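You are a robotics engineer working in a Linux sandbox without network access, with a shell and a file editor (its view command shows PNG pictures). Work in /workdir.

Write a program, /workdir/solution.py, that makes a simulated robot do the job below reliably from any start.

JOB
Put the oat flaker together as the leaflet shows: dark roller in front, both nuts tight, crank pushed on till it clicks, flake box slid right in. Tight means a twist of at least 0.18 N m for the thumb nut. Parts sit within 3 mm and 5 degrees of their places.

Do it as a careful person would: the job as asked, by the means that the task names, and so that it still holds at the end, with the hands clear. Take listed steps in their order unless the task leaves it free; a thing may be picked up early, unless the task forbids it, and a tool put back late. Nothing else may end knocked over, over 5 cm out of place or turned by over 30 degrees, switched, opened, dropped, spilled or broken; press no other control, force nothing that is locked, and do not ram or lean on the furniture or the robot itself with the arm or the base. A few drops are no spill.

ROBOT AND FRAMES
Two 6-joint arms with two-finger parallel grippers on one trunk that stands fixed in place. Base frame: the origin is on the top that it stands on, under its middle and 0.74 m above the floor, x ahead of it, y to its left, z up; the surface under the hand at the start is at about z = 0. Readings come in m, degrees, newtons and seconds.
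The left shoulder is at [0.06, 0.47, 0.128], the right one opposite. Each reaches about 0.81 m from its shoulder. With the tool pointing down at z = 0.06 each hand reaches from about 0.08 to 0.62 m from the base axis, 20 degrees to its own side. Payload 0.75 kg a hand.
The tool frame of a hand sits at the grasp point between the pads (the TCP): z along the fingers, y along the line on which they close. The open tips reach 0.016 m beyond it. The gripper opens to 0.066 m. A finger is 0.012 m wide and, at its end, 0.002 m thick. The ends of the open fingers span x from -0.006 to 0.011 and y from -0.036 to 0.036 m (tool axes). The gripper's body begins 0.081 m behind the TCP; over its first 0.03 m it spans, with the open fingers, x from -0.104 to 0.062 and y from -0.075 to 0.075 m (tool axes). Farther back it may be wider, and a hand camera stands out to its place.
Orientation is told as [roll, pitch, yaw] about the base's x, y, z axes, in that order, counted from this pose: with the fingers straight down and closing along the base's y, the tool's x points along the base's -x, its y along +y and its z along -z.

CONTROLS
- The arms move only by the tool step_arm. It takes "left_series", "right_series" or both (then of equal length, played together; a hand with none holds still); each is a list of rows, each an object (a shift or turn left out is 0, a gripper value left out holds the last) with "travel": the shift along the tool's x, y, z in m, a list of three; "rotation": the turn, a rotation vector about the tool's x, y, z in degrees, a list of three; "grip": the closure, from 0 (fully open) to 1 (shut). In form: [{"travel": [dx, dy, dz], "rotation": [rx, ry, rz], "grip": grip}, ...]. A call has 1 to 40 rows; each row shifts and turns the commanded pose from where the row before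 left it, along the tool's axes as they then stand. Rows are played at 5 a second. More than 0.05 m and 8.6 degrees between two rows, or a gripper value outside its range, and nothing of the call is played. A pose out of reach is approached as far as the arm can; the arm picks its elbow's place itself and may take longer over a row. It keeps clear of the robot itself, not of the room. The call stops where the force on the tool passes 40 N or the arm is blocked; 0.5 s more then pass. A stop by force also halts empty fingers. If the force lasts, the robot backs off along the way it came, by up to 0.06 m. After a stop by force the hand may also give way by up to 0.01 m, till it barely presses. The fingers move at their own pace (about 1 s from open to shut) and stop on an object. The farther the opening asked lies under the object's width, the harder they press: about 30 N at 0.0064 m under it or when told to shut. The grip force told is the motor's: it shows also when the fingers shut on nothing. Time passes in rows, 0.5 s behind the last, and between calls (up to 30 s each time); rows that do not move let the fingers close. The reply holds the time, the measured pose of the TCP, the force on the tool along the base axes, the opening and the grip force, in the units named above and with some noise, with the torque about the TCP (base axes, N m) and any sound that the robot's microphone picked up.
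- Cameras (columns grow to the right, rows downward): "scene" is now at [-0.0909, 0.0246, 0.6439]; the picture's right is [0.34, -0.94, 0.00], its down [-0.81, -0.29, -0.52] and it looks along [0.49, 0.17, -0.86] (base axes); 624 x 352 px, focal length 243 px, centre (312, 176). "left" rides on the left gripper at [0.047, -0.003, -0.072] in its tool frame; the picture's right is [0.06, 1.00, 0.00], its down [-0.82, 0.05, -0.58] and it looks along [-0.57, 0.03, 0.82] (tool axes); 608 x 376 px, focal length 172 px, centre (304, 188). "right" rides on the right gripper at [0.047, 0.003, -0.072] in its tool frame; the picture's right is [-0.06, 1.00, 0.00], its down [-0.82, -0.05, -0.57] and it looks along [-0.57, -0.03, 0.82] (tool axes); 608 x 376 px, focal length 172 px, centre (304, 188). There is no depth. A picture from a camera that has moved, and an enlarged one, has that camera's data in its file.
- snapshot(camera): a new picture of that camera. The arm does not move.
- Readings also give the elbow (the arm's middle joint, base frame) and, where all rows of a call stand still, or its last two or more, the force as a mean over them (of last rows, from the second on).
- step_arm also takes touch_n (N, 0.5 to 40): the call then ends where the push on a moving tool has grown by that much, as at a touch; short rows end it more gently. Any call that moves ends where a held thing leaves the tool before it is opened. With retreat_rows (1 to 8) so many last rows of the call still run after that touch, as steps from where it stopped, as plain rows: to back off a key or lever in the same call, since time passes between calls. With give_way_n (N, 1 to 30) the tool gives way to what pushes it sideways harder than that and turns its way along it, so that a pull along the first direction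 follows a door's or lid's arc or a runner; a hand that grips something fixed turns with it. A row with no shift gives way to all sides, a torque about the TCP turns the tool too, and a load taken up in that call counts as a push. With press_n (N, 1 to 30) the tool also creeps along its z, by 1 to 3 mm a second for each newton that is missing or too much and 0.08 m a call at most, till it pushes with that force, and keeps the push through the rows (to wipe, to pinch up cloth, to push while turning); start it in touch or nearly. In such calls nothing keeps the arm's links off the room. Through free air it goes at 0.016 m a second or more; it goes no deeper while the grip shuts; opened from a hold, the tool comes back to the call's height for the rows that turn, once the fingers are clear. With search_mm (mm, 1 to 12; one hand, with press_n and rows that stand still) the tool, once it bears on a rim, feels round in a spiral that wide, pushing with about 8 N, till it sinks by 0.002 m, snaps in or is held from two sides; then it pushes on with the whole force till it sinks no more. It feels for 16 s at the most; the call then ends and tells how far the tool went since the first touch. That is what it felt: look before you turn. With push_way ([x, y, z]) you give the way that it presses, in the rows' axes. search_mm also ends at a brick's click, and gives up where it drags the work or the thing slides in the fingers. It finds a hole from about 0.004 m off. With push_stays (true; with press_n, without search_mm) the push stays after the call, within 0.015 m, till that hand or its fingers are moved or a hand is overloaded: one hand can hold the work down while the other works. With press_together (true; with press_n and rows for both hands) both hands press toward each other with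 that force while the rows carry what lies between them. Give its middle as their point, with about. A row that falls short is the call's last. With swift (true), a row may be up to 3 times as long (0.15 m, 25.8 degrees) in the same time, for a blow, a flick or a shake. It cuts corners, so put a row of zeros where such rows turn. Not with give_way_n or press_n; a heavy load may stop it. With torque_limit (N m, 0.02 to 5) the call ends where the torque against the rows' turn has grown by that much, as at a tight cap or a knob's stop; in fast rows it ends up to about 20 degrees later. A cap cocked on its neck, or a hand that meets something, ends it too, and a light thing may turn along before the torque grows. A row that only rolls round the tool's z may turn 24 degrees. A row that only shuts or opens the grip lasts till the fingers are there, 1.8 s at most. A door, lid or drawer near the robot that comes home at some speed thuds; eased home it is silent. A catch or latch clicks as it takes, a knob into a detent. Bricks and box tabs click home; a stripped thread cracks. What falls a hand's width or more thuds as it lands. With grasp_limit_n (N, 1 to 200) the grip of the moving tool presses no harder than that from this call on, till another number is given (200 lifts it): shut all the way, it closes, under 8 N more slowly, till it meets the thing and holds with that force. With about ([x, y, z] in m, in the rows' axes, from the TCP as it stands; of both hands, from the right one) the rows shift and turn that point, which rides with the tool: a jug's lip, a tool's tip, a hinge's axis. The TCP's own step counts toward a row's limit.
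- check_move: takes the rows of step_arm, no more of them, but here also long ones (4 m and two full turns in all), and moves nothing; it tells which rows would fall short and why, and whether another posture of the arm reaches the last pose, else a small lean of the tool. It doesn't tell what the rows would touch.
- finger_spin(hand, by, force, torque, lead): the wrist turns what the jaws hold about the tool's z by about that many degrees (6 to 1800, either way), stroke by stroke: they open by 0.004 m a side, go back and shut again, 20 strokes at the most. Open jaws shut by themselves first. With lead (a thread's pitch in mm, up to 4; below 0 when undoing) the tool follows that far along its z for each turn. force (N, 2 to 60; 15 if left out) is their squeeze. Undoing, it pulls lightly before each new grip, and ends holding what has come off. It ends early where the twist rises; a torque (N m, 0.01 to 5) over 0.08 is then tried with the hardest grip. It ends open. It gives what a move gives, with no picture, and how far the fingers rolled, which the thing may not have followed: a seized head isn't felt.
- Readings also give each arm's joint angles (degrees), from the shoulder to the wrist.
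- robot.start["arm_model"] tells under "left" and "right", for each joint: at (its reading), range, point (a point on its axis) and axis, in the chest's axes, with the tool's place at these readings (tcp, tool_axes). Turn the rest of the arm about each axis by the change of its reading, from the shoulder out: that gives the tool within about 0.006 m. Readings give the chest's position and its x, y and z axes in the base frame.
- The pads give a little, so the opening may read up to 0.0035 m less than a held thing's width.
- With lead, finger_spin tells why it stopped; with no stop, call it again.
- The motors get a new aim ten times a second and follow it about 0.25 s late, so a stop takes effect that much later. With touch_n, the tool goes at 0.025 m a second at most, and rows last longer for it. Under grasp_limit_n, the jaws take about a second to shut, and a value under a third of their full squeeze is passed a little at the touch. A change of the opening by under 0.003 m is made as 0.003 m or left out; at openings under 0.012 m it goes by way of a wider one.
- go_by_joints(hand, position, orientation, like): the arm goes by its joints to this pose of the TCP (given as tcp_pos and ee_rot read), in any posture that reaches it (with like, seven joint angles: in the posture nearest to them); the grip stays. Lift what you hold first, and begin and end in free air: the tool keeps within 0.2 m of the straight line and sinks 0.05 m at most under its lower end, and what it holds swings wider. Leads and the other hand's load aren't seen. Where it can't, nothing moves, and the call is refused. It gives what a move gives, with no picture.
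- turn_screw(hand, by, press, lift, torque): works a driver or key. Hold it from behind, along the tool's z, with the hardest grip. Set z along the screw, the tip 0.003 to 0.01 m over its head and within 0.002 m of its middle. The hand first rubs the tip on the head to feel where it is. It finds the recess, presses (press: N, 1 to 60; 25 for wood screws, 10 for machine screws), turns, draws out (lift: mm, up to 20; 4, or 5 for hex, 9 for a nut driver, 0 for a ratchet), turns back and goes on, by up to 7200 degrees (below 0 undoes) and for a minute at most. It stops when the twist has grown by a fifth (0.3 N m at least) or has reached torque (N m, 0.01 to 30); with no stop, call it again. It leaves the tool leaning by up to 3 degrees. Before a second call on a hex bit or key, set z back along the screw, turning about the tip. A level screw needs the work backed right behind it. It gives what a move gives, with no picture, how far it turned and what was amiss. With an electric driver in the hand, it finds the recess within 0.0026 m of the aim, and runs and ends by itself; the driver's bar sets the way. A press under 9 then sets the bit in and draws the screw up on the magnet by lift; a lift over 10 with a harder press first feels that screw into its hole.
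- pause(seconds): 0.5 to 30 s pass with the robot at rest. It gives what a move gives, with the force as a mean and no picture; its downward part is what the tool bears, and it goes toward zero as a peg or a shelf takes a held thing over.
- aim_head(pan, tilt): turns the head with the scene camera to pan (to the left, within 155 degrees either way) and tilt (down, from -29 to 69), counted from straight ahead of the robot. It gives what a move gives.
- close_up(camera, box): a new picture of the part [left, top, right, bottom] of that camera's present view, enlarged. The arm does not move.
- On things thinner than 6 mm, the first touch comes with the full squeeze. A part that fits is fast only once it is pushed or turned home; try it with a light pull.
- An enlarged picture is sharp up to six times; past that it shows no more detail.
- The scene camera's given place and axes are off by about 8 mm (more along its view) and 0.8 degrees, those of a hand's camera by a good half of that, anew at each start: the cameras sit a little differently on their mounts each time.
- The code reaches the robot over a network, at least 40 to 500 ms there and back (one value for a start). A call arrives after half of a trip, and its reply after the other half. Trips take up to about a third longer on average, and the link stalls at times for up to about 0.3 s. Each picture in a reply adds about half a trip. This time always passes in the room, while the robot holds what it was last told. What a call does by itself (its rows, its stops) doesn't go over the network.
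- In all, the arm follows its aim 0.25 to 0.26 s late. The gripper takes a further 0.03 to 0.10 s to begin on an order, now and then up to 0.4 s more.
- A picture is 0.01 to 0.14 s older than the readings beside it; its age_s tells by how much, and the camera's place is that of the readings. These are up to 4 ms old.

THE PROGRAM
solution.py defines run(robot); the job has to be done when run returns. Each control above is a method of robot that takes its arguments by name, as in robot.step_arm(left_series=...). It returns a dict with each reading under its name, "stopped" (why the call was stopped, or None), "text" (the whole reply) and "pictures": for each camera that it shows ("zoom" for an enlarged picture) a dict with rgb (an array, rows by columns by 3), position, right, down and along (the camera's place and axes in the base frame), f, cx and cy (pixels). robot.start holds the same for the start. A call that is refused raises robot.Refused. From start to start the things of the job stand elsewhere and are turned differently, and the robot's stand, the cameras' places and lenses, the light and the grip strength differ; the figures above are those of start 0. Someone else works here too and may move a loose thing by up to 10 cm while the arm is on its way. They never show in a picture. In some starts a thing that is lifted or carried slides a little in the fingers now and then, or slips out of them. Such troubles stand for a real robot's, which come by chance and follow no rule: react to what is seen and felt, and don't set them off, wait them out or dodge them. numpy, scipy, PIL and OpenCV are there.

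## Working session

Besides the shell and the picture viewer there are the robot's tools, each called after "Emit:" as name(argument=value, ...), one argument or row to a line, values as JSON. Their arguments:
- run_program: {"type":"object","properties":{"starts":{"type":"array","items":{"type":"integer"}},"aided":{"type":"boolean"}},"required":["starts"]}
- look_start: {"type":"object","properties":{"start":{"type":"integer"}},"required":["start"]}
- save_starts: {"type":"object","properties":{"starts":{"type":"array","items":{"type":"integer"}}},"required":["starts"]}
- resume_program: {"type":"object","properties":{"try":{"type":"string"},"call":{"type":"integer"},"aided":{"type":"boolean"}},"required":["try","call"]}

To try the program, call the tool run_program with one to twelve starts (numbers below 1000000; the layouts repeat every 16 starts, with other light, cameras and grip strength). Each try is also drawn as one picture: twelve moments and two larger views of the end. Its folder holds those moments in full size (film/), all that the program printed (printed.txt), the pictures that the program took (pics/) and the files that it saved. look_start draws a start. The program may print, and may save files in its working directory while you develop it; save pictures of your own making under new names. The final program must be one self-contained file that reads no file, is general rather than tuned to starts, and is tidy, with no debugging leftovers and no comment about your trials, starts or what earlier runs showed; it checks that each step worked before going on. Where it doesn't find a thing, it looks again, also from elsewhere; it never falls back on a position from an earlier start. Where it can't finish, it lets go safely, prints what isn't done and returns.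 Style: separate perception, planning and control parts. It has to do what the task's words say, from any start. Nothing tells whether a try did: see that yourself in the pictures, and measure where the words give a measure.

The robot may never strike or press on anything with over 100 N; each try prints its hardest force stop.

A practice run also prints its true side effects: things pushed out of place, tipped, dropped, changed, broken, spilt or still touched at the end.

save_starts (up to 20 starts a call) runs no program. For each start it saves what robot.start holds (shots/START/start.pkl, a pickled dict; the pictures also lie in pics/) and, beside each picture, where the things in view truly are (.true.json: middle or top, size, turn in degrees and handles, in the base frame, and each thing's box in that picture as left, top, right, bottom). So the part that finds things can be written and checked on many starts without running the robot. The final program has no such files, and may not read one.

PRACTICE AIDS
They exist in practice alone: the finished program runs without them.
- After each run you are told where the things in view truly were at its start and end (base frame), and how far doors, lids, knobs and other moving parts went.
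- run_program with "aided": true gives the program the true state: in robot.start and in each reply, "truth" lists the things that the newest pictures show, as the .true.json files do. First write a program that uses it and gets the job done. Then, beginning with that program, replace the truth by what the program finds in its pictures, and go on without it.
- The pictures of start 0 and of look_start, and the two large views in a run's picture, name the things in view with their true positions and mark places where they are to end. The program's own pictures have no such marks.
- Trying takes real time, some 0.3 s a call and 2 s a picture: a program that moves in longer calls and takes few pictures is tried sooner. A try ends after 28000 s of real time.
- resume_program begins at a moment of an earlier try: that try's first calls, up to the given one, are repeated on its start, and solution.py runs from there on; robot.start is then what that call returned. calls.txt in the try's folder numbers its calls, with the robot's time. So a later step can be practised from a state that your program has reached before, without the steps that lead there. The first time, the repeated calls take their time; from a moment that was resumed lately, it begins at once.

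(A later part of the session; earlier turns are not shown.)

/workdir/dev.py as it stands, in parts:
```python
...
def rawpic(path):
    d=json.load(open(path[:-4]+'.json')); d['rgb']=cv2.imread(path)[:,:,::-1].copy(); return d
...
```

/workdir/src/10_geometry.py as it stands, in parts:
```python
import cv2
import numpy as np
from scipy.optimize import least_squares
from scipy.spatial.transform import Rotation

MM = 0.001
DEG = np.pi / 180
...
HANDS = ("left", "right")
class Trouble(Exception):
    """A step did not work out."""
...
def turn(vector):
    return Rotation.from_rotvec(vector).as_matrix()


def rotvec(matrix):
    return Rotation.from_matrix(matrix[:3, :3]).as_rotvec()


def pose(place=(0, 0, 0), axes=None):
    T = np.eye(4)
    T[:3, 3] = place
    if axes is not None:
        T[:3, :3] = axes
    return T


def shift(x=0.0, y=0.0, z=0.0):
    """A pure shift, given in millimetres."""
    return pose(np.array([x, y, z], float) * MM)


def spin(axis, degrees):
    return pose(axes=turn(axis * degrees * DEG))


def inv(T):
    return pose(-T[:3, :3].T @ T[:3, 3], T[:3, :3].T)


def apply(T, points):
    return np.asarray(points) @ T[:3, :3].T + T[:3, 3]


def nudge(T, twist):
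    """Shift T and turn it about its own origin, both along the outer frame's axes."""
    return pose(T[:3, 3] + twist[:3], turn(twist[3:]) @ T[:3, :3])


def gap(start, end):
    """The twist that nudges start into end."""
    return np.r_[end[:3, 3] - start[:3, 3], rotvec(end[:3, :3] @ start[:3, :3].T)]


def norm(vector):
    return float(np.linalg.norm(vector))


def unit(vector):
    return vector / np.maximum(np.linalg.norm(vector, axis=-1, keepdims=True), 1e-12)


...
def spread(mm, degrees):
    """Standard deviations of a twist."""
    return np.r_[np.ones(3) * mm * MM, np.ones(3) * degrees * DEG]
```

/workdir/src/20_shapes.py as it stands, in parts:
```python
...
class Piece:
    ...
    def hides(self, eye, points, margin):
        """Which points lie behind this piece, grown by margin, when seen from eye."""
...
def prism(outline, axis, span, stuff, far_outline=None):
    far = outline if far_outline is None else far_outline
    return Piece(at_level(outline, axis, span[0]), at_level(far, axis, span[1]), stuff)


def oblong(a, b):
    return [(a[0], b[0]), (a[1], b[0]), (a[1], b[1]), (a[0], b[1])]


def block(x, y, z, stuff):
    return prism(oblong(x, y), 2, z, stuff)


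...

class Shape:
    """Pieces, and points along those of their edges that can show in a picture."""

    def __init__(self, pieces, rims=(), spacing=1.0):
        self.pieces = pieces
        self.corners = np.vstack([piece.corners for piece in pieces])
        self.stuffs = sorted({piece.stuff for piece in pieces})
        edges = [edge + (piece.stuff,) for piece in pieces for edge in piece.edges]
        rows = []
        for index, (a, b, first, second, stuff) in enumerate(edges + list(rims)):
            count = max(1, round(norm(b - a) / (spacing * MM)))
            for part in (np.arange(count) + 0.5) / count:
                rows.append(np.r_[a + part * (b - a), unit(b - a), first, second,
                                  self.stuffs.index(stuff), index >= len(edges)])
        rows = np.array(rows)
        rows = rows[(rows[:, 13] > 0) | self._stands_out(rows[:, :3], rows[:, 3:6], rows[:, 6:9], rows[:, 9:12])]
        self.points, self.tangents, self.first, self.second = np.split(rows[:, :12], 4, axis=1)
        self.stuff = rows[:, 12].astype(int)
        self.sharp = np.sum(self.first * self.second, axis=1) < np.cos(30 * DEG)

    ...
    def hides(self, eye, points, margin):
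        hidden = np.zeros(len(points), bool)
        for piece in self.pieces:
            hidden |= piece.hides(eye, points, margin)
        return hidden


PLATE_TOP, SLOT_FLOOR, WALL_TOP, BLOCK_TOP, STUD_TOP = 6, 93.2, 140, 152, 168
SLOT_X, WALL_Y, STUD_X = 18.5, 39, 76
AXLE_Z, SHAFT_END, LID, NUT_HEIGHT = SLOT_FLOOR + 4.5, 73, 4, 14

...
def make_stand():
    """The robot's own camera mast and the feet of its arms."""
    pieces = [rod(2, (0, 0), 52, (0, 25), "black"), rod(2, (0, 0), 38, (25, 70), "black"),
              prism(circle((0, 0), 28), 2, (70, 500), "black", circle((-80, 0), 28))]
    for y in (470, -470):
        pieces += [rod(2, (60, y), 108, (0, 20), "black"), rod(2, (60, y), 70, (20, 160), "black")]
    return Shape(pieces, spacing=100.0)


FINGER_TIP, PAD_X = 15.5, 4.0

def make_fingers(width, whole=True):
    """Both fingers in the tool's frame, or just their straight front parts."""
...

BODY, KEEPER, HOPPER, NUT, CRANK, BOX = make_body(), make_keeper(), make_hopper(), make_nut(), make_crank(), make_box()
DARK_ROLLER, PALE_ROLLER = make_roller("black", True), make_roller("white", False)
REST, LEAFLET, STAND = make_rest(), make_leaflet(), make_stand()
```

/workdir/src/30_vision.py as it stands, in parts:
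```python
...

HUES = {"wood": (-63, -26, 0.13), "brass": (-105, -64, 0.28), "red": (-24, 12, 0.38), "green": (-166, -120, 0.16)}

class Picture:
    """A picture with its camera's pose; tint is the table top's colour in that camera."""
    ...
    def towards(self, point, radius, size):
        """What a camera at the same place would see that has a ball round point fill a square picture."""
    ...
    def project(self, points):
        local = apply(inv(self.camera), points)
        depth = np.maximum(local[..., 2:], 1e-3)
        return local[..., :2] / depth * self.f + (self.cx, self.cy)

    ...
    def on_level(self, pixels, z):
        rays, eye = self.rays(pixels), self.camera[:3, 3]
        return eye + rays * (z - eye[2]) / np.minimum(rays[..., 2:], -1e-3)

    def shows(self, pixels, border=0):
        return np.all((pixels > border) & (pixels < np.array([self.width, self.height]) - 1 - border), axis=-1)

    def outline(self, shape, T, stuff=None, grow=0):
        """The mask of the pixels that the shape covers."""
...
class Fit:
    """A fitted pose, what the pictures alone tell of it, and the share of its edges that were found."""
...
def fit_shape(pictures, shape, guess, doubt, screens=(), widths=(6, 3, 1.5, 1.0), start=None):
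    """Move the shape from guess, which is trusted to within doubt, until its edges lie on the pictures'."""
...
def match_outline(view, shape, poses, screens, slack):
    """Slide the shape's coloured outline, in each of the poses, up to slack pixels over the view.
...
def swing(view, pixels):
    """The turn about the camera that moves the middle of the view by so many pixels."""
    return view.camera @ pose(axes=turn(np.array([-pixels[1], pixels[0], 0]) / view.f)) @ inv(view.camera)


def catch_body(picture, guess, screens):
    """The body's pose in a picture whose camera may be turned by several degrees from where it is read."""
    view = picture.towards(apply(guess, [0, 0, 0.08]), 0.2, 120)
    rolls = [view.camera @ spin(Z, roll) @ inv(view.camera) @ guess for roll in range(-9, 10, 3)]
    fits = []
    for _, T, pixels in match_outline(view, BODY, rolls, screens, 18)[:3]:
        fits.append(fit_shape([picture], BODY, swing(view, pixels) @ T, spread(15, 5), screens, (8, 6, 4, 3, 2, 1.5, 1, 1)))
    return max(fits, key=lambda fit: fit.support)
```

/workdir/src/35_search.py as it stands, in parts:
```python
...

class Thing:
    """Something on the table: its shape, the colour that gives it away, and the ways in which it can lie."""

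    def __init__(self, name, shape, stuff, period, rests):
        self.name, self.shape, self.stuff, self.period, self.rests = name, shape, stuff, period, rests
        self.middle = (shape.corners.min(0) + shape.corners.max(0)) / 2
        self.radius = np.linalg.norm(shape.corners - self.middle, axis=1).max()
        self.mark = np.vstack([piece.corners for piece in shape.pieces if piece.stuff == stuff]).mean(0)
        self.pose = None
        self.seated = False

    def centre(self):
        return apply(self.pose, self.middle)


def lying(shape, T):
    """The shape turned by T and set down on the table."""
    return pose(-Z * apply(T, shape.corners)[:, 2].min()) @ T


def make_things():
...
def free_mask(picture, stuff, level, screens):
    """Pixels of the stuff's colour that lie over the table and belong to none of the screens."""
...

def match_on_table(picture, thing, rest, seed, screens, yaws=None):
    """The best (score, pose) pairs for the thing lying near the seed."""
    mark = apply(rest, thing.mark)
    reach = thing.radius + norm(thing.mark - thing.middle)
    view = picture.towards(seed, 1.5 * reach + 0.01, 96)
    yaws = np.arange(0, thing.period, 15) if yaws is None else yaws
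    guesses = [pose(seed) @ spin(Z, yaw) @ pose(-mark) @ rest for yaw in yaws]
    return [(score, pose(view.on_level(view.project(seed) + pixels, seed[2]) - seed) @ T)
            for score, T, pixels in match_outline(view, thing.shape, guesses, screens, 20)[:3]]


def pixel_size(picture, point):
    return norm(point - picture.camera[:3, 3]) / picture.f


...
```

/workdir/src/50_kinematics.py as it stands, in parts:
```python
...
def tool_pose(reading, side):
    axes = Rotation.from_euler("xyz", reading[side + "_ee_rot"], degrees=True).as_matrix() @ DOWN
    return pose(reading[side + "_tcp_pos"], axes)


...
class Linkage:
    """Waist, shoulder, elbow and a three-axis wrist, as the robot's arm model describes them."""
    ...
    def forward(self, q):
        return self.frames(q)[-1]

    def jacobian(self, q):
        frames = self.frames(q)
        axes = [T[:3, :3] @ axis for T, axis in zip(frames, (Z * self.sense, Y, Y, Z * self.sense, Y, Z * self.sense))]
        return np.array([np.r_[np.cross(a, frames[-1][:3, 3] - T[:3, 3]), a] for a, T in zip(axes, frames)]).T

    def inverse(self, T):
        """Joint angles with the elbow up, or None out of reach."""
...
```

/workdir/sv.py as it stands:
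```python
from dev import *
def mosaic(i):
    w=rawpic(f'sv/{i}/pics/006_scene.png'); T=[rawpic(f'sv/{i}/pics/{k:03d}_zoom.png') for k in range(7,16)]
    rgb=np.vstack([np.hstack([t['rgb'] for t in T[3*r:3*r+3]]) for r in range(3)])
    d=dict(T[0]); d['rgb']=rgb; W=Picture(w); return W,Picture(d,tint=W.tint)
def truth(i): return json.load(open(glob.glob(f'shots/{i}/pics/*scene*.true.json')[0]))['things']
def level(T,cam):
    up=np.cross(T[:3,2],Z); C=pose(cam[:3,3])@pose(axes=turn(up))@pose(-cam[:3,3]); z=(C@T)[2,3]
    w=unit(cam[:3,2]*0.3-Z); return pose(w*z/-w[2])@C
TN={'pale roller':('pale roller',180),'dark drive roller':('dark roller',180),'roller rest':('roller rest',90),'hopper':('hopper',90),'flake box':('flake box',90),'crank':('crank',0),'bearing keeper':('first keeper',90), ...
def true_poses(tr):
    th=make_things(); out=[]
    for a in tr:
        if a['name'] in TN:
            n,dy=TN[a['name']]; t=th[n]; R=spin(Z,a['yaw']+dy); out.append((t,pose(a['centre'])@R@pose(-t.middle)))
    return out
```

```bash
cd /workdir && python - <<'E'
s=open('src/30_vision.py').read()
s=s.replace('"brass": (-105, -64, 0.28)','"brass": (-110, -64, 0.15)')
a=s.index('def catch_body')
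s=s[:a]+'''def catch(picture, shape, guess, screens):
    """The shape's pose in a picture whose camera may be turned by several degrees from where it is read."""
    view = picture.towards(apply(guess, shape.middle), 1.35 * shape.radius, 120)
    rolls = [view.camera @ spin(Z, roll) @ inv(view.camera) @ guess for roll in range(-9, 10, 3)]
    fits = [fit_shape([picture], shape, swing(view, pixels) @ T, spread(15, 5), screens, (8, 6, 4, 3, 2, 1.5, 1, 1))
            for _, T, pixels in match_outline(view, shape, rolls, screens, 18)[:3]]
    return max(fits, key=lambda fit: fit.support, default=Fit(guess, np.zeros((6, 6)), 0, 0))


def track(picture, shape, guess, doubt, screens):
    """Fit a shape whose pose is known to within the covariance doubt, searching as widely as that calls for."""
    sizes = np.sqrt(np.diag(doubt))
    play = sizes[:3].max() + 0.5 * sizes[3:].max() * shape.radius
    rough = np.clip(play / picture.pixel_size(apply(guess, shape.middle)), 2, 12)
    fits = [fit_shape([picture], shape, guess, doubt, screens, np.geomspace(rough, 1, 5))]
    if fits[0].support < 0.85:
        fits.append(fit_shape([picture], shape, guess, 4 * doubt, screens, np.geomspace(2.5 * rough, 1, 8)))
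    return max(fits, key=lambda fit: fit.support)


def find_mount(data, nominal, width):
    """Where a hand's camera truly sits in the tool's frame, from the outline of the fingers in its picture."""
    picture, fingers = Picture(data, nominal), make_fingers(width, whole=False)
    dark = (picture.rgb.max(2) < 0.4 * picture.tint[2]).astype(np.float32) - 0.5
    u, v = np.round(picture.project(np.array([PAD_X, 0, FINGER_TIP]) * MM)).astype(int)
    rows, columns, slack = slice(v - 27, v + 48), slice(u - 115, u + 115), 30
    starts = []
    for depth in range(-9, 10, 3):
        T = pose(nominal[:3, 2] * depth * MM)
        inner = picture.outline(fingers, T).astype(np.float32)
        pattern = (2 * inner - cv2.dilate(inner, np.ones((15, 15))))[rows, columns]
        window = dark[rows.start - slack:rows.stop + slack, columns.start - slack:columns.stop + slack]
        _, score, _, where = cv2.minMaxLoc(cv2.matchTemplate(window, pattern, cv2.TM_CCORR))
        across = nominal[:3, :2] @ (np.array(where) - slack) * picture.pixel_size(FINGER_TIP * MM * Z)
        starts.append((score / np.abs(pattern).sum(), pose(across) @ T))
    fits = [fit_shape([picture], fingers, T, spread(4, 0.01), widths=(4, 3, 2, 1.5, 1, 1))
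            for _, T in sorted(starts, key=lambda start: -start[0])[:3]]
    best = max(fits, key=lambda fit: fit.support)
    return inv(best.pose) @ nominal, best.support
'''
s=s.replace('''    def shows(self, pixels, border=0):''','''    def pixel_size(self, point):
        return max((point - self.camera[:3, 3]) @ self.camera[:3, 2], 0.03) / self.f

    def shows(self, pixels, border=0):''')
open('src/30_vision.py','w').write(s)
s=open('src/20_shapes.py').read()
s=s.replace('''        self.stuffs = sorted(''','''        self.middle = (self.corners.min(0) + self.corners.max(0)) / 2
        self.radius = np.linalg.norm(self.corners - self.middle, axis=1).max()
        self.stuffs = sorted(''')
open('src/20_shapes.py','w').write(s)
s=open('src/10_geometry.py').read()
s=s.replace('''def norm(vector):''','''def carry(start, end):
    """The matrix that restates a twist about the point start as one about the point end."""
    M = np.eye(6)
    M[:3, 3:] = np.cross(np.eye(3), end - start).T
    return M


def turned(T):
    """The matrix that restates a twist along T's axes as one along the outer frame's."""
    return np.kron(np.eye(2), T[:3, :3])


def norm(vector):''')
open('src/10_geometry.py','w').write(s)
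E
python - <<'E'
from dev import *
a,b=np.array([.1,.2,.3]),np.array([.5,-.1,0]); w=np.array([.3,.2,.1]); print(carry(a,b)@np.r_[0,0,0,w],np.cross(w,b-a))
for i in range(16):
    s=pickle.load(open(f'/workdir/shots/{i}/start.pkl','rb')); o=''
    for h in HANDS:
        nom=inv(tool_pose(s,h))@Picture(s['pictures'][h]).camera
        m,sup=find_mount(s['pictures'][h],nom,s[h+'_width'])
        m1,sup1=find_mount(rawpic(f'sv/{i}/pics/00{4+(h=="right")}_{h}.png'),nom,.066)
        o+=' %s %.2f %s %.2f |'%((gap(nom,m)[:3]/MM).round(1),sup,(gap(m,m1)[:3]/MM).round(1),sup1)
    print(i,o)
E
```

```text
[-0.03  0.13 -0.17  0.3   0.2   0.1 ] [-0.03  0.13 -0.17]
0  [ 1.8  4.5 -4.7] 0.63 [-0.1 -0.   0.5] 0.62 | [ 0.7 -5.4  2.5] 0.78 [ 0.1 -0.  -0.4] 0.79 |
1  [ 0.3  2.7 -0.1] 0.82 [-0.3 -0.1  1.1] 0.86 | [-0.4 -0.6 -1.4] 0.73 [-0.1  0.2  0.3] 0.73 |
2  [ 0.1 -8.3  5.1] 0.83 [ 0.2 -0.  -0.3] 0.84 | [-5.7  0.7  6.6] 0.75 [-0.   0.  -0.1] 0.75 |
3  [-0.8  4.2  0.8] 0.72 [-0.  -0.1  0.3] 0.72 | [-1.2 -0.8  2.1] 0.70 [-0.   0.   0.1] 0.63 |
4  [ 0.8 -1.8  3.3] 0.75 [ 0.1  0.  -0. ] 0.74 | [ 1.4 -1.8 -4. ] 0.82 [ 0.1  0.  -0.4] 0.82 |
5  [-5.6  1.9  5.1] 0.79 [-0.1 -0.   0.3] 0.78 | [-1.2  0.4 -1.4] 0.79 [-0.  0.  0.] 0.75 |
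6  [-2.3 -4.2 -1.1] 0.74 [-0.2 -0.   0.8] 0.76 | [-3.4  2.5  3. ] 0.62 [ 0.1  0.1 -0.6] 0.65 |
7  [ 1.5 -1.8 -2.4] 0.67 [-0. -0.  0.] 0.65 | [-2.   1.4  7.8] 0.67 [ 0.1  0.  -0.3] 0.66 |
8  [-0.8 -1.2 -0.3] 0.74 [-0.1 -0.1  0.6] 0.73 | [ 2.7 -2.3  3.6] 0.71 [ 0.2  0.1 -1.1] 0.68 |
9  [ 3.7  0.8 -0.7] 0.83 [-0.6 -0.2  1.8] 0.81 | [-3.5  1.6  0.7] 0.75 [-0.3 -0.   1. ] 0.72 |
10  [  9.8  -4.5 -10.7] 0.76 [ 0.3 -0.2 -0.8] 0.76 | [-1.   2.1  6.3] 0.80 [ 0. -0.  0.] 0.81 |
11  [ 1.8 -0.2  4.2] 0.82 [0.  0.  0.2] 0.84 | [-5.3  3.6  3.3] 0.72 [-0.   0.1  0.2] 0.71 |
12  [-1.4  0.2 -0.9] 0.75 [-0.1 -0.   0.6] 0.76 | [1.6 2.7 2.1] 0.80 [-0.2  0.   0.7] 0.78 |
13  [ 5.1 -2.1 -3.7] 0.84 [0.1 0.  0.1] 0.80 | [-4.  -1.2  7.2] 0.66 [0.  0.1 0.1] 0.65 |
14  [ 0.2 -2.9 -2.1] 0.73 [ 0.1 -0.  -0.2] 0.74 | [-7.4 -2.2  3.2] 0.77 [-0.1  0.   0.3] 0.77 |
15  [-2.3 -1.5  2.3] 0.69 [ 0. -0. -0.] 0.71 | [  5.4   2.1 -10.3] 0.84 [-0.   0.1  0. ] 0.81 |
```

```bash
cd /workdir && python - <<'E'
s=open('src/20_shapes.py').read()
s=s.replace('''        rows = np.array(rows)
''','''        rows = np.array(rows)
        self.skin = thinned(np.vstack([self.corners, rows[:, :3]]), 5 * MM)
''')
s=s.replace('''class Shape:''','''def thinned(points, spacing):
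    return points[np.unique(np.round(points / spacing), axis=0, return_index=True)[1]]


class Shape:''')
s=s.replace('''            hidden |= piece.hides(eye, points, margin)
        return hidden
''','''            hidden |= piece.hides(eye, points, margin)
        return hidden

    def distance(self, points):
        """How far the points lie outside the shape, at the least; below 0 inside."""
        return np.min([(points @ piece.normals.T - piece.offsets).max(1) for piece in self.pieces], axis=0)
''')
a=s.index('FINGER_TIP, PAD_X'); b=s.index('BODY, KEEPER, HOPPER')
s=s[:a]+'''FINGER_TIP, PAD_X, FULL_OPENING = 15.5, 3.5, 66


def finger(opening, side, back):
    """The tapering part of a finger in the tool's frame, from back to the tip."""
    tip, slope = np.array([-0.8, 9.0, 0.15, 1.75]), np.array([-0.347, 0.211, 0.093, 0.412])
    ends = [oblong(v[:2], side * (opening / 2 + v[2:])) for v in (tip + slope * (FINGER_TIP - back), tip)]
    return prism(ends[0], 2, (back, FINGER_TIP), "black", ends[1])


def make_fingertips(opening):
    """The straight front parts of the fingers; only their outline shows in a picture."""
    shape = Shape([finger(opening, side, -25) for side in (1, -1)])
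    shape.sharp[:] = False
    return shape


@functools.lru_cache(maxsize=None)
def make_hand(opening, whole=True):
    """The fingers in the tool's frame; whole adds the rail, the cameras and the motor."""
    pieces = []
    for side in (1, -1):
        pieces += [finger(opening, side, -48),
                   block((-23, 25), side * (opening / 2 + np.array([6, 31])), (-81, -45), "black")]
    if whole:
        pieces += [block((-24, 24), (-75, 75), (-111, -81), "black"), block((24, 62), (-13, 13), (-100, -64), "black"),
                   block((-113, -56), (-24, 24), (-140, -94), "black"), block((-60, 32), (-35, 35), (-180, -111), "black")]
    return Shape(pieces, spacing=5.0)


'''+s[b:]
s=s.replace('return Shape(pieces, spacing=100.0)','return Shape(pieces, spacing=30.0)')
open('src/20_shapes.py','w').write(s)
s=open('src/10_geometry.py').read()
s=s.replace('import cv2\n','import functools\nimport itertools\n\nimport cv2\n').replace('from scipy.optimize import least_squares\n','')
open('src/10_geometry.py','w').write(s)
s=open('src/30_vision.py').read()
s=s.replace('def find_mount(data, nominal, width):','def find_mount(data, nominal, opening):').replace('make_fingers(width, whole=False)','make_fingertips(opening)')
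open('src/30_vision.py','w').write(s)
s=open('src/35_search.py').read()
a=s.index('class Thing'); b=s.index('def lying')
s=s[:a]+'''class Thing:
    """Something on the table: its shape, the colour that gives it away, and the ways in which it can lie."""

    def __init__(self, name, shape, stuff, period, rests):
        self.name, self.shape, self.stuff, self.period, self.rests = name, shape, stuff, period, rests
        self.mark = next(piece for piece in shape.pieces if piece.stuff == stuff).corners.mean(0)
        self.pose = None
        self.seated = False

    def centre(self):
        return apply(self.pose, self.shape.middle)


'''+s[b:]
a=s.index('def match_on_table')
s=s[:a]+'''def match_on_table(picture, thing, rest, seed, screens):
    """The best (score, pose) pairs for the thing lying near the seed."""
    mark = apply(rest, thing.mark)
    view = picture.towards(seed, thing.reach(), 96)
    yaws = np.arange(0, thing.period, 15 if thing.shape.radius < 0.06 else 7.5)
    guesses = [pose(seed) @ spin(Z, yaw) @ pose(-mark) @ rest for yaw in yaws]
    return [(score, pose(view.on_level(view.project(seed) + pixels, seed[2]) - seed) @ T)
            for score, T, pixels in match_outline(view, thing.shape, guesses, screens, 20)[:3]]


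def merit(picture, shape, fit, screens):
    """How well a fit agrees with the picture, in its edges and in its colours: from 0 to 1."""
    if fit.count < 20:
        return 0
    view = picture.towards(apply(fit.pose, shape.middle), 1.3 * shape.radius, 96)
    colours = match_outline(view, shape, [fit.pose], screens, 0)
    return fit.support * colours[0][0] if colours else 0


def recognise(picture, thing, rest, seed, screens, doubt):
    """(merit, pose) of the best fit for the thing lying near the seed."""
    results = [(0, None)]
    for score, guess in match_on_table(picture, thing, rest, seed, screens):
        if score > 0.2:
            rough = np.clip((2 * MM + 0.04 * thing.shape.radius) / picture.pixel_size(seed), 2, 14)
            fit = fit_shape([picture], thing.shape, guess, doubt, screens, np.geomspace(rough, 1, 7))
            results.append((merit(picture, thing.shape, fit, screens), fit.pose))
    return max(results, key=lambda result: result[0])


def broadest_patch(picture, stuff, level, size, screens):
    """The place over the table round which most of the stuff's colour shows."""
    mask = free_mask(picture, stuff, level, screens).astype(np.float32)
    side = int(size / picture.pixel_size(np.array([0.4, 0, level])))
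    return picture.on_level(np.array(cv2.minMaxLoc(cv2.blur(mask, (side, side)))[3]), level)


def levelling(camera, body):
    """The correction to a camera's pose that makes the body, as that camera sees it, stand on the table."""
    eye = camera[:3, 3]
    upright = pose(eye) @ pose(axes=turn(np.cross(body[:3, 2], Z))) @ pose(-eye)
    way = 0.3 * camera[:3, 2] - Z
    return pose(-way * (upright @ body)[2, 3] / way[2]) @ upright
'''
s=s.replace('''    def centre(self):''','''    def reach(self):
        """The radius round the middle of its coloured patch within which all of it lies, with room to spare."""
        return 1.4 * np.linalg.norm(self.shape.corners - self.mark, axis=1).max() + 0.012

    def centre(self):''')
open('src/35_search.py','w').write(s)
E
cat >> src/50_kinematics.py <<'E'

    def slack(self, q):
        """By how many degrees the posture keeps off the joints' ends, a straight elbow and a straight wrist."""
        ends = np.minimum(q - self.limits[:, 0], self.limits[:, 1] - q)
        return min(ends.min(), (q[2] - self.crook - 12 * DEG) / 2, q[4] - 20 * DEG) / DEG


class Gauge:
    """Where a hand truly is at given joint angles, as learnt from its camera by a Kalman filter.

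    The state holds offsets of the joints, of the tool and of the arm's foot, and a remainder that only holds near
    the present posture."""

    LOCAL = spread(1.0, 0.25)

    def __init__(self, linkage):
        self.linkage = linkage
        sizes = np.r_[np.full(6, 2 * DEG), spread(1, 0.4), np.array([10, 10, 4]) * MM, DEG, self.LOCAL]
        self.covariance = np.diag(sizes ** 2)
        self._set(np.zeros(len(sizes)))

    def _set(self, state):
        self.state = state
        self.offsets, tool, foot, self.local = np.split(state, [6, 12, 16])
        self.tool_offset, self.foot = nudge(np.eye(4), tool), pose(foot[:3], turn(Z * foot[3]))

    def tool(self, q):
        return nudge(self.foot @ self.linkage.forward(q + self.offsets) @ self.tool_offset, self.local)

    def joints(self, T):
        q = self.linkage.inverse(inv(self.foot) @ nudge(T, -self.local) @ inv(self.tool_offset))
        return None if q is None else q - self.offsets

    def _rate(self, q):
        T = self.tool(q)
        foot = carry(np.zeros(3), T[:3, 3])[:, [0, 1, 2, 5]]
        return np.c_[self.linkage.jacobian(q + self.offsets), turned(T), foot, np.eye(6)]

    def doubt(self, q, point):
        """The covariance of the hand's pose, as a twist about the point."""
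        rate = carry(self.tool(q)[:3, 3], point) @ self._rate(q)
        return rate @ self.covariance @ rate.T

    def learn(self, q, point, twist, information):
        """Take in that the hand was seen to be off by the twist about the point."""
        rate = carry(self.tool(q)[:3, 3], point) @ self._rate(q)
        noise = np.linalg.inv(information + np.diag(spread(100, 30) ** -2)) + np.diag(spread(0.15, 0.04) ** 2)
        gain = self.covariance @ rate.T @ np.linalg.inv(rate @ self.covariance @ rate.T + noise)
        self.covariance = (np.eye(len(gain)) - gain @ rate) @ self.covariance
        self._set(self.state + gain @ twist)

    def forget(self, travel):
        """The remainder fades as the joints move by travel."""
        kept = 0.985 * np.exp(-norm(travel) / (60 * DEG))
        scale = np.r_[np.ones(16), np.full(6, kept)]
        self.covariance = self.covariance * np.outer(scale, scale)
        self.covariance[16:, 16:] += np.diag(self.LOCAL ** 2) * (1 - kept ** 2)
        self._set(self.state * scale)
E
cat > src/55_paths.py <<'E'


# ======================================================================================
# Planning: room for the hand, and ways through the air
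# ======================================================================================

FAR = 0.05


def separation(first, first_pose, second, second_pose):
    """The distance between two shapes, up to FAR; below 0 where they overlap."""
    relative = inv(first_pose) @ second_pose
    least = FAR
    for solid, other, T in ((first, second, relative), (second, first, inv(relative))):
        points = apply(T, other.skin)
        near = np.all((points > solid.corners.min(0) - least) & (points < solid.corners.max(0) + least), axis=1)
        if near.any():
            least = min(least, solid.distance(points[near]).min())
    return least


def room(movers, obstacles):
    """The least distance between any of the movers and any of the obstacles; both are (shape, pose) pairs."""
    least = FAR
    for (first, a), (second, b) in itertools.product(movers, obstacles):
        if norm(apply(a, first.middle) - apply(b, second.middle)) < first.radius + second.radius + least:
            least = min(least, separation(first, a, second, b))
    return least


def lowest(movers):
    return min(apply(T, shape.corners)[:, 2].min() for shape, T in movers)


def hand_at(tool, opening):
    return make_hand(2 * round(opening / 2)), tool


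def arm_room(gauge, q, obstacles):
    """The least distance from the forearm and the wrist to the obstacles and the table."""
    frames = gauge.linkage.frames(q + gauge.offsets)
    points = apply(gauge.foot, np.linspace(frames[2][:3, 3], frames[4][:3, 3], 9))
    distances = [shape.distance(apply(inv(T), points)).min() for shape, T in obstacles]
    return min(distances + [points[:, 2].min()]) - 0.042


def between(linkage, postures, shift_step, turn_step):
    """Postures along straight lines in joint space, no farther apart than the steps; the first is left out."""
    dense = []
    for start, end in zip(postures, postures[1:]):
        tools = [linkage.forward(start + part * (end - start)) for part in np.linspace(0, 1, 5)]
        moves = [gap(a, b) for a, b in zip(tools, tools[1:])]
        count = 4 * max(max(norm(move[:3]) / shift_step, norm(move[3:]) / turn_step) for move in moves)
        dense += list(np.linspace(start, end, int(count) + 2)[1:])
    return dense


class Router:
    """Finds a way for one arm, with the given opening and load, past the obstacles."""

    MARGIN = 0.018

    def __init__(self, gauge, opening, load, obstacles):
        self.gauge, self.opening, self.load, self.obstacles = gauge, opening, load, obstacles

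    def movers(self, q):
        tool = self.gauge.tool(q)
        return [hand_at(tool, self.opening)] + [(shape, tool @ hold) for shape, hold in self.load]

    def room(self, q):
        movers = self.movers(q)
        return min(room(movers, self.obstacles), lowest(movers), arm_room(self.gauge, q, self.obstacles))

    def raised(self, q, height):
        """The posture lifted till the hand and its load are above height."""
        rise = height - lowest(self.movers(q))
        if rise <= 0:
            return q
        tool = self.gauge.tool(q)
        lifted = self.gauge.joints(pose(Z * rise) @ tool)
        if lifted is not None and self.gauge.linkage.slack(lifted) > 3:
            return lifted
        return q - np.eye(6)[1] * rise / np.hypot(*(tool[:2, 3] - self.gauge.linkage.shoulder[:2]))

    def candidates(self, start, goal):
        yield [start, goal]
        ends = [(self.raised(start, height), self.raised(goal, height)) for height in (0.08, 0.13, 0.2, 0.24, 0.29)]
        for a, b in ends:
            yield [start, a, b, goal]
        chance = np.random.default_rng(0)
        for a, b in ends[::-1] * 8:
            via = a + chance.uniform(0, 1, 6) * (b - a) + chance.normal(0, [8, 8, 10, 0, 0, 0]) * DEG
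            if self.gauge.linkage.slack(via) > 2:
                yield [start, a, via, b, goal]

    def way(self, start, goal):
        """Postures from start to goal. Close to either end it is enough not to come nearer to things than there."""
        ends = [(self.gauge.tool(q)[:3, 3], self.room(q) - 3 * MM) for q in (start, goal)]
        best, best_lack = None, np.inf
        for postures in self.candidates(start, goal):
            lack = 0
            for q in between(self.gauge.linkage, postures, 0.016, 8 * DEG):
                place = self.gauge.tool(q)[:3, 3]
                wanted = min([self.MARGIN] + [had + 0.08 * norm(place - end) for end, had in ends])
                lack = max(lack, wanted - self.room(q))
                if lack >= best_lack:
                    break
            if lack < best_lack:
                best, best_lack = postures, lack
            if best_lack <= 0:
                break
        if best_lack > 0.008:
            raise Trouble("there is no free way for the arm")
        return best
E
cat > src/70_arm.py <<'E'


# ======================================================================================
# Control: one arm with its gripper and camera
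# ======================================================================================

PLAY = np.array([0.15, 1.0, 0.4, 0.3, 0.35, 0.3]) * DEG
WRIST_AND_WAIST, ALL_BUT_ELBOW, ALL_JOINTS = [0, 3, 4, 5], [0, 1, 3, 4, 5], [0, 1, 2, 3, 4, 5]


class Arm:
    """Moves by joint angles. Friction lets each joint trail its aim by up to PLAY, so the aim leads by that much."""

    def __init__(self, robot, side):
        self.robot, self.side = robot, side
        self.linkage = Linkage(robot.start, side)
        self.gauge = Gauge(self.linkage)
        picture = robot.start["pictures"][side]
        self.nominal = inv(tool_pose(robot.start, side)) @ Picture(picture).camera
        self.mount, _ = find_mount(picture, self.nominal, robot.start[side + "_width"] / MM)
        self.tint = None
        self.held, self.hold = None, None
        self.q = None
        self._read(robot.start)
        self.aim = self.q.copy()

    def _read(self, reply):
        side = self.side
        self.angles = np.delete(reply[side + "_joint angles"], 2) * DEG
        self._stands_at(tool_pose(reply, side))
        self.opening = reply[side + "_width"] / MM
        self.wrench = np.r_[reply[side + "_contact_force"], reply[side + "_wrist_torque"]]
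        self.text = reply["text"]

    def _stands_at(self, T):
        q = self.linkage.inverse(T)
        q = self.angles.copy() if q is None else q
        if self.q is not None:
            self.gauge.forget(q - self.q)
        self.q = q

    def tool(self):
        return self.gauge.tool(self.q)

    def load(self):
        """The held thing as a list of (shape, pose in the tool's frame)."""
        return [(self.held.shape, self.hold)] if self.held else []

    def posture(self, T):
        q = self.gauge.joints(T)
        if q is None or self.linkage.slack(q) < -2:
            raise Trouble(f"the {self.side} hand does not reach that far")
        return q

    def picture(self, box=None):
        """A picture from the hand's camera, or of a part of its view, with the camera's pose as the gauge has it."""
        if box is None:
            data = self.robot.snapshot(camera=self.side)["pictures"][self.side]
        else:
            data = self.robot.close_up(camera=self.side, box=box)["pictures"]["zoom"]
        picture = Picture(data, tint=None if box is None and self.held is None else self.tint)
        before = self.q
        self._stands_at(picture.camera @ inv(self.nominal))
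        self.aim = self.aim + self.q - before
        picture.camera, self.tint = self.tool() @ self.mount, picture.tint
        return picture

    def send(self, aims, opening=None, **options):
        """Take the aim through the postures, one row each. Gives the reason for a stop, or None."""
        rows, last = [], self.linkage.forward(self.aim)
        for q in aims:
            T = self.linkage.forward(q)
            step = inv(last) @ T
            rows.append({"travel": step[:3, 3].tolist(), "rotation": (rotvec(step) / DEG).tolist()})
            last = T
        if opening is not None:
            rows[0]["grip"] = float(np.clip(1 - opening / FULL_OPENING, 0, 1))
        for first in range(0, len(rows), 40):
            reply = self.robot.step_arm(**{self.side + "_series": rows[first:first + 40]}, **options)
            self._read(reply)
            stop = reply["stopped"] or ("out of reach" if "out of reach" in self.text else None)
            if stop:
                say("   STOP", stop)  # dev
                self.aim = self.q.copy()
                return stop
        self.aim = np.array(aims[-1])
        return None

    def follow(self, postures, step=0.035, opening=None, free=True):
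        """Go through the postures to the last. In free air, where the joints end tells how far the aim is ahead."""
        angles, start = self.angles, self.q
        path = between(self.linkage, [start] + list(postures), step, 7.5 * DEG * min(1, step / 0.02))
        lead, way, aims = self.aim - start, np.zeros(6), []
        for last, q in zip([start] + path, path):
            moves = np.abs(q - last) > 1e-4
            way = np.where(moves, np.sign(q - last), way)
            lead = np.where(moves, way * PLAY, lead)
            aims.append(q + lead)
        stop = self.send(between(self.linkage, [self.aim] + aims, 0.048, 8.3 * DEG) + aims[-1:], opening)
        if free and not stop:
            moved = (self.angles - angles) * way != 0
            self.aim = self.q + np.where(moved & (way != 0), way * PLAY, np.clip(self.aim - self.q, -PLAY, PLAY))
        say("   move", self.side, "dq", np.round((path[-1] - start) / DEG, 2), "err", np.round((self.q - path[-1]) / DEG, 2), "F", self.wrench[:3], level=2)  # dev
        return stop

    def straight(self, T, step=0.02, **options):
        """Take the tool along a straight line to T."""
        start = self.tool()
        twist = gap(start, T)
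        count = int(norm(twist[:3]) / 0.03) + 1
        return self.follow([self.posture(nudge(start, twist * (i + 1) / count)) for i in range(count)], step, **options)

    def steer(self, T, point, tolerance, joints):
        """The posture that comes nearest to T by the given joints alone, and its error in tolerances.

        The tolerance is for a twist about the point, along the base's axes."""
        q, local = self.q.copy(), apply(inv(T), point)
        for _ in range(3):
            tool = self.gauge.tool(q)
            rate = (carry(tool[:3, 3], apply(tool, local)) @ self.linkage.jacobian(q + self.gauge.offsets))[:, joints]
            error = gap(tool @ pose(local), T @ pose(local)) / tolerance
            rate = rate / tolerance[:, None]
            q[joints] += np.linalg.solve(rate.T @ rate + np.eye(len(joints)) / (10 * DEG) ** 2, rate.T @ error)
        return q, np.abs(gap(self.gauge.tool(q) @ pose(local), T @ pose(local)) / tolerance).max()

    def error(self, T, point):
        """The twist about the point from the tool's pose to T."""
        local = pose(apply(inv(T), point))
        return gap(self.tool() @ local, T @ local)

    def trim(self, T, point, tolerance, **options):
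        """One move towards T that spares the shoulder and the elbow where it can, as they move in jerks."""
        for joints in (WRIST_AND_WAIST, ALL_BUT_ELBOW, ALL_JOINTS):
            q, error = self.steer(T, point, tolerance, joints)
            if error < 0.9:
                break
        return self.follow([np.where(np.abs(q - self.q) < 0.03 * DEG, self.q, q)], 0.008, **options)

    def grip(self, opening, **options):
        """Set the fingers to the opening; 0 shuts them on whatever is between them."""
        self.send([self.aim], opening, **options)
E
```

```text
(no output)
```

```bash
cd /workdir && cat > src/60_grasps.py <<'E'


# ======================================================================================
# Planning: which hand takes a part, and how
# ======================================================================================

def leaning_grasps(contact, closing, width, depth, leans, cost=0.0, approach=-Z):
    """Grasps round the contact point, which lies depth beyond the TCP, that lean about the closing axis."""
    grasps = []
    for axis, lean in itertools.product((closing, -closing), leans):
        axes = np.c_[np.cross(axis, approach), axis, approach]
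        tool = pose(np.array(contact) * MM, axes) @ spin(Y, lean) @ shift(-PAD_X, 0, -depth)
        grasps.append(Grasp(tool, width, cost + abs(lean) / 15))
    return grasps


class Grasp:
    """The tool's pose in the part's frame, and the part's width between the fingers."""

    def __init__(self, tool, width, cost):
        self.tool, self.width, self.cost = tool, width, cost
        self.wide = min(width + 22, FULL_OPENING)
        self.loose = min(width + 8, FULL_OPENING)


class Fitting:
    """How a part goes in. Seats are poses in the body's frame; twins are turns that leave the part as it looks.

    The part comes from the direction way, first meets the body entry mm off its seat, and is let go at release mm."""

    def __init__(self, grasps, twins, seats, entry, release, way=Z):
        self.grasps, self.twins, self.seats = grasps, twins, seats
        self.entry, self.release, self.way = entry, release, way

    def off(self, body, seat, mm):
        """The part's pose in the room, mm short of the seat."""
        return body @ pose(self.way * mm * MM) @ seat


def roller_fitting(x, release, ends):
    rolls = [(abs(angle) / 10, spin(Z, end) @ spin(Y, angle)) for angle in (0, -15, 15, -30, 30) for end in ends]
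    grasps = leaning_grasps((0, 0, 0), X, 36, 8, range(-20, 21, 5))
    return Fitting(grasps, rolls, [(cost, shift(x, 0, AXLE_Z) @ roll) for cost, roll in rolls[:3 * len(ends)]],
                   BLOCK_TOP - AXLE_Z + 6, release)


def keeper_fitting(walls):
    halves = [(0, np.eye(4)), (0, spin(Z, 180))]
    grasps = leaning_grasps((0, 0, 43), Y, 16, 10, range(-40, 41, 10))
    grasps += leaning_grasps((0, 0, 42), X, 60, 11, range(-60, 61, 15), cost=3)
    seats = [(0, shift(0, y, WALL_TOP - 37) @ half) for y in walls for _, half in halves]
    return Fitting(grasps, halves, seats, 37, 0)


def hopper_fitting():
    halves = [(0, np.eye(4)), (0, spin(Z, 180))]
    return Fitting(leaning_grasps((0, 0, 42), Y, 56, 9, range(-30, 31, 10)), halves,
                   [(0, shift(z=BLOCK_TOP) @ half) for _, half in halves], STUD_TOP - BLOCK_TOP, 0)


def nut_fitting(x):
    turns = [(0, spin(Z, angle)) for angle in range(0, 360, 15)]
    grasps = leaning_grasps((0, 0, 8), Y, 25, 11, range(-24, 25, 4))[:13]
    for grasp in grasps:
        grasp.cost *= 12
    return Fitting(grasps, turns, [(0, shift(x, 0, STUD_TOP) @ T) for _, T in turns], 0, 0)


def backed(tool, mm):
    """The tool drawn back from a grasp: as nearly upwards as the fingers allow."""
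    closing = tool[:3, 1]
    return pose(unit(Z - closing * closing[2]) * mm * MM) @ tool


class Plan:
    """Take the part, seen as its twin, with this arm and grasp, and bring it to the seat or else to a spot."""

    def __init__(self, cost, arm, grasp, twin, seat=None, spot=None):
        self.cost, self.arm, self.grasp, self.twin, self.seat, self.spot = cost, arm, grasp, twin, seat, spot


class Planner:
    """Weighs the ways of bringing one part to its seat."""

    def __init__(self, arms, thing, fitting, body, obstacles):
        self.arms, self.thing, self.fitting, self.body, self.obstacles = arms, thing, fitting, body, obstacles
        self.grasps = [grasp for grasp in fitting.grasps
                       if room([hand_at(grasp.tool, grasp.wide)], [(thing.shape, np.eye(4))]) > MM]

    def strain(self, arm, tools):
        """A cost for working near the limits of the arm."""
        postures = [arm.gauge.joints(tool) for tool in tools]
        if any(q is None for q in postures):
            return np.inf
        slack = min(arm.linkage.slack(q) for q in postures)
        return np.inf if slack < 0.5 else max(0, 7 - slack) / 2

    def crowding(self, arm, tools, opening):
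        """A cost for working close to other things."""
        hands = [hand_at(tool, opening) for tool in tools]
        least = min(room(hands, self.obstacles), arm_room(arm.gauge, arm.gauge.joints(tools[0]), self.obstacles))
        return np.inf if least < -2 * MM or lowest(hands) < -MM else max(0, 12 - least / MM) / 3

    def cheapest(self, arm, options, opening):
        """(cost, key) of the best of the options, which are (cost, key, the tool's poses)."""
        options = sorted(((cost + self.strain(arm, tools), index, key, tools)
                          for index, (cost, key, tools) in enumerate(options)), key=lambda option: option[:2])
        best = (np.inf, None)
        for cost, _, key, tools in options:
            if cost >= best[0]:
                break
            best = min(best, (cost + self.crowding(arm, tools, opening), key), key=lambda option: option[0])
        return best

    def taking(self, arm, grasp, T):
        """(cost, twin) for taking the part from the pose T, or for putting it there."""
        options = []
        for cost, twin in self.fitting.twins:
            tool = T @ twin @ grasp.tool
            if tool[2, 2] < -0.4 and abs(tool[2, 1]) < 0.55:
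                options.append((cost, twin, [tool, backed(tool, 25), backed(tool, 55)]))
        return self.cheapest(arm, options, grasp.wide)

    def seating(self, arm, grasp):
        """(cost, seat) for putting the part in."""
        steps = (self.fitting.release, self.fitting.entry, self.fitting.entry + 18)
        options = [(cost, seat, [self.fitting.off(self.body, seat, mm) @ grasp.tool for mm in steps])
                   for cost, seat in self.fitting.seats]
        return self.cheapest(arm, options, grasp.loose)

    def plan(self):
        takings, seatings, plans = [], [], []
        for arm, grasp in itertools.product(self.arms, self.grasps):
            take, twin = self.taking(arm, grasp, self.thing.pose)
            put, seat = self.seating(arm, grasp)
            takings.append(Plan(grasp.cost / 4 + take, arm, grasp, twin))
            seatings.append(Plan(grasp.cost + put, arm, grasp, twin, seat))
            plans.append(Plan(grasp.cost + take + put, arm, grasp, twin, seat))
        takings, seatings, plans = ([plan for plan in sorted(group, key=lambda plan: plan.cost) if plan.cost < np.inf]
                                    for group in (takings, seatings, plans))
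        if not takings or not seatings:
            raise Trouble(f"no hand can {'put in' if takings else 'take'} the {self.thing.name}")
        if not plans or plans[0].cost > seatings[0].cost + 6:
            plans = sorted(plans[:1] + self.relays(takings[:4], seatings[:3]), key=lambda plan: plan.cost)
        if not plans:
            raise Trouble(f"there is no room to pass the {self.thing.name} on")
        return plans[0]

    def spots(self, arms):
        """Poses for the part on free parts of the table, those first that the arms reach best."""
        places = np.array([(x, y, 0) for x in np.arange(0.08, 0.55, 0.025) for y in np.arange(-0.4, 0.41, 0.025)])
        far = np.max([np.abs(np.linalg.norm(places - arm.linkage.shoulder, axis=1) - 0.38) for arm in arms], axis=0)
        rest = self.thing.rests[0] @ pose(-self.thing.shape.middle * [1, 1, 0])
        for place in places[np.argsort(far)]:
            for yaw in np.arange(0, self.thing.period, 30):
                T = pose(place) @ spin(Z, yaw) @ lying(self.thing.shape, rest)
                if room([(self.thing.shape, T)], self.obstacles) > 0.02:
                    yield T

    def relays(self, takings, seatings):
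        """Plans that set the part down where the hand that is to put it in can take it well."""
        found, best = [], np.inf
        for tried, T in enumerate(self.spots([takings[0].arm, seatings[0].arm])):
            onward = min(plan.cost + self.taking(plan.arm, plan.grasp, T)[0] for plan in seatings)
            for plan in takings:
                if onward + plan.cost + 4 < best:
                    cost, twin = self.taking(plan.arm, plan.grasp, T)
                    cost += onward + plan.cost + 4
                    if cost < best:
                        best, found = cost, [Plan(cost, plan.arm, plan.grasp, plan.twin, spot=T @ twin)]
            if best < seatings[0].cost + takings[0].cost + 4.5 + tried / 15 or tried > 400:
                break
        return found
E
cat > p1.py <<'E'
from sv import *
import time
Wd=pickle.load(open('tmp/worlds.pkl','rb'))
class A:
    def __init__(s,st,h): s.side=h; s.linkage=Linkage(st,h); s.gauge=Gauge(s.linkage)
st=pickle.load(open('shots/0/start.pkl','rb')); arms=[A(st,h) for h in HANDS]
def world(i):
    th=make_things(); tp=true_poses(truth(i)); off=[Wd[i]['pale roller'][:3,3]-T[:3,3] for t,T in tp if t.name=='pale roller'][0]*[1,1,0]
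    for n,T in Wd[i].items():
        if T is not None: th[n].pose=pose(-off)@T
    for k in ('keeper','nut'):
        L=[T for t,T in tp if t.name=='first '+k]
        if len(L)==2: th['first '+k].pose,th['second '+k].pose=L
    for (j,x,y,a) in ((5,.488,.135,-11),(12,.492,.063,50),(13,.561,.097,-98)):
        if i==j: th['second keeper'].pose=pose([x,y,0])@spin(Z,a+90)
    return th
def lean(T): return np.degrees(np.arccos(-T[2,2]))
if __name__=='__main__':
  for i in map(int,sys.argv[1:] or range(16)):
    th=world(i); B=th['body'].pose; walls=[WALL_Y,-WALL_Y]; line=''; t0=time.time()
    for n,f in (('dark roller',lambda:roller_fitting(-SLOT_X,10,(0,))),('pale roller',lambda:roller_fitting(SLOT_X,19,(0,180))),('first keeper',lambda:keeper_fitting(walls)),('second keeper',lambda:keeper_fitting(walls)),('hopper',hopper_fitting),('first nut',lambda:nut_fitting(STUD_X)),('second nut',lambda:nut_fitting(-STUD_X))):
        t=th[n]; line+=' |'+n[:2]+n.split()[-1][0]
        if t.pose is None: continue
        for k in range(3):
            try: p=Planner(arms,t,f(),B,[(STAND,np.eye(4))]+[(o.shape,o.pose) for o in th.values() if o is not t and o.pose is not None]).plan()
            except Trouble as e: line+=' '+str(e); break
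            line+=' %s%.1f/%d'%(p.arm.side[0],p.cost,lean(t.pose@p.twin@p.grasp.tool))
            if p.spot is None:
                t.pose=B@p.seat
                if 'keeper' in n: walls.remove(round(p.seat[1,3]/MM)); line+='w'*(p.grasp.width>50)
                break
            t.pose=p.spot
    print(i,'%.0fs'%(time.time()-t0),line)
E
python p1.py
```

```text
Traceback (most recent call last):
  File "/workdir/p1.py", line 20, in <module>
    th=world(i); B=th['body'].pose; walls=[WALL_Y,-WALL_Y]; line=''; t0=time.time()
  File "/workdir/p1.py", line 8, in world
    th=make_things(); tp=true_poses(truth(i)); off=[Wd[i]['pale roller'][:3,3]-T[:3,3] for t,T in tp if t.name=='pale roller'][0]*[1,1,0]
                         ~~~~~~~~~~^^^^^^^^^^
  File "/workdir/sv.py", line 15, in true_poses
    n,dy=TN[a['name']]; t=th[n]; R=spin(Z,a['yaw']+dy); out.append((t,pose(a['centre'])@R@pose(-t.middle)))
                                                                                                ^^^^^^^^
AttributeError: 'Thing' object has no attribute 'middle'
```

```bash
cd /workdir && sed -i 's/pose(-t.middle)/pose(-t.shape.middle)/' sv.py && python p1.py
```

```text
0 8s  |dar l5.7/0 |par l6.9/9 |fik l2.6/0 |sek l2.6/0 |hoh r5.2/29 l0.7/9 |fin r4.0/0 l0.0/0 |sen r4.0/0 l0.0/0/workdir/p1.py:17: RuntimeWarning: invalid value encountered in arccos
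  def lean(T): return np.degrees(np.arccos(-T[2,2]))
Traceback (most recent call last):
  File "/workdir/p1.py", line 27, in <module>
    line+=' %s%.1f/%d'%(p.arm.side[0],p.cost,lean(t.pose@p.twin@p.grasp.tool))
          ~~~~~~~~~~~~^~~~~~~~~~~~~~~~~~~~~~~~~~~~~~~~~~~~~~~~~~~~~~~~~~~~~~~~
ValueError: cannot convert float NaN to integer
```

```bash
cd /workdir && sed -i 's/np.arccos(-T\[2,2\])/np.arccos(min(1,-T[2,2]))/' p1.py && (python p1.py 1 2 3 4 5 6 7 8 > tmp/o1 & python p1.py 9 10 11 12 13 14 15 > tmp/o2; wait; cat tmp/o1 tmp/o2)
```

```text
1 7s  |dar l5.7/0 |par l5.9/0 |fik l2.6/0 |sek l7.7/0w |hoh r4.0/0 l0.0/0 |fin r6.7/0 l2.7/0 |sen r4.0/0 l0.0/0
2 9s  |dar l5.7/0 |par l6.0/0 |fik l2.6/0 |sek l12.3/14 l2.6/0 |hoh r4.2/10 l0.0/0 |fin r4.0/0 l0.0/0 |sen r4.0/0 l0.0/0
3 6s  |dar r8.2/10 |par l6.9/9 |fik l3.3/9 |sek l7.5/9 r3.3/9 |hoh r0.0/0 |fin r0.0/0 |sen r0.0/0
4 4s  |dar l6.7/0 |par l6.1/4 |fik l2.6/0 |sek l4.7/29 |hoh r1.3/19 |fin r15.6/12 |sen r0.0/0
5 7s  |dar l6.0/0 |par l6.0/0 |fik l4.5/20 |sek l4.1/20 |hoh r5.9/20 l0.7/9 |fin l3.7/4 |sen r4.0/0 l0.0/0
6 7s  |dar l6.3/0 |par l5.9/0 |fik l2.6/0 |sek l7.8/20 |hoh r5.0/20 l0.7/9 |fin r17.6/0 l13.6/12 |sen r4.0/0 l0.0/0
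7 8s  |dar l6.2/4 |par l5.8/0 |fik l2.6/0 |sek l4.0/20 |hoh r4.7/0 l0.7/9 |fin r17.7/0 l13.7/12 |sen r4.0/0 l0.0/0
8 8s  |dar l5.8/0 |par l6.2/0 |fik l2.6/0 |sek l5.2/29 |hoh r4.2/10 l0.0/0 |fin r8.4/0 l4.4/3 |sen r4.0/0 l0.0/0
9 8s  |dar l9.1/9 |par l7.1/9 |fik r10.8/59 r2.6/0 |sek r7.0/39 |hoh r0.0/0 |fin r0.0/0 |sen r0.0/0
10 6s  |dar l10.1/0 r4.2/4 |par l9.7/0 r4.1/0 |fik r4.7/30 |sek l6.6/0 r2.6/0 |hoh r0.7/9 |fin r13.5/12 |sen r0.0/0
11 5s  |dar l6.9/0 |par l6.4/4 |fik l3.3/9 |sek l4.7/30 |hoh r1.3/19 |fin r15.8/12 |sen r0.0/0
12 9s  |dar l5.7/0 |par l5.9/0 |fik l2.6/0 |sek l6.1/9 |hoh no hand can take the hopper |fin r7.2/0 l3.2/3 |sen r5.7/3
13 8s  |dar l6.1/4 |par l6.1/0 |fik l5.9/20 |sek l5.9/20 |hoh r5.0/19 l0.7/9 |fin r17.6/0 l13.6/12 |sen r4.0/0 l0.0/0
14 6s  |dar l6.2/4 |par l5.9/0 |fik l2.6/0 |sek l4.0/20 |hoh r4.8/10 l0.7/9 |fin r17.5/0 l13.5/12 |sen r4.0/0 l0.0/0
15 13s  |dar l6.1/0 |par l6.0/0 |fik l3.7/9 |sek l2.6/0 |hoh r4.7/0 l0.7/9 |fin r4.0/0 l0.0/0 |sen r4.0/0 l0.0/0
```

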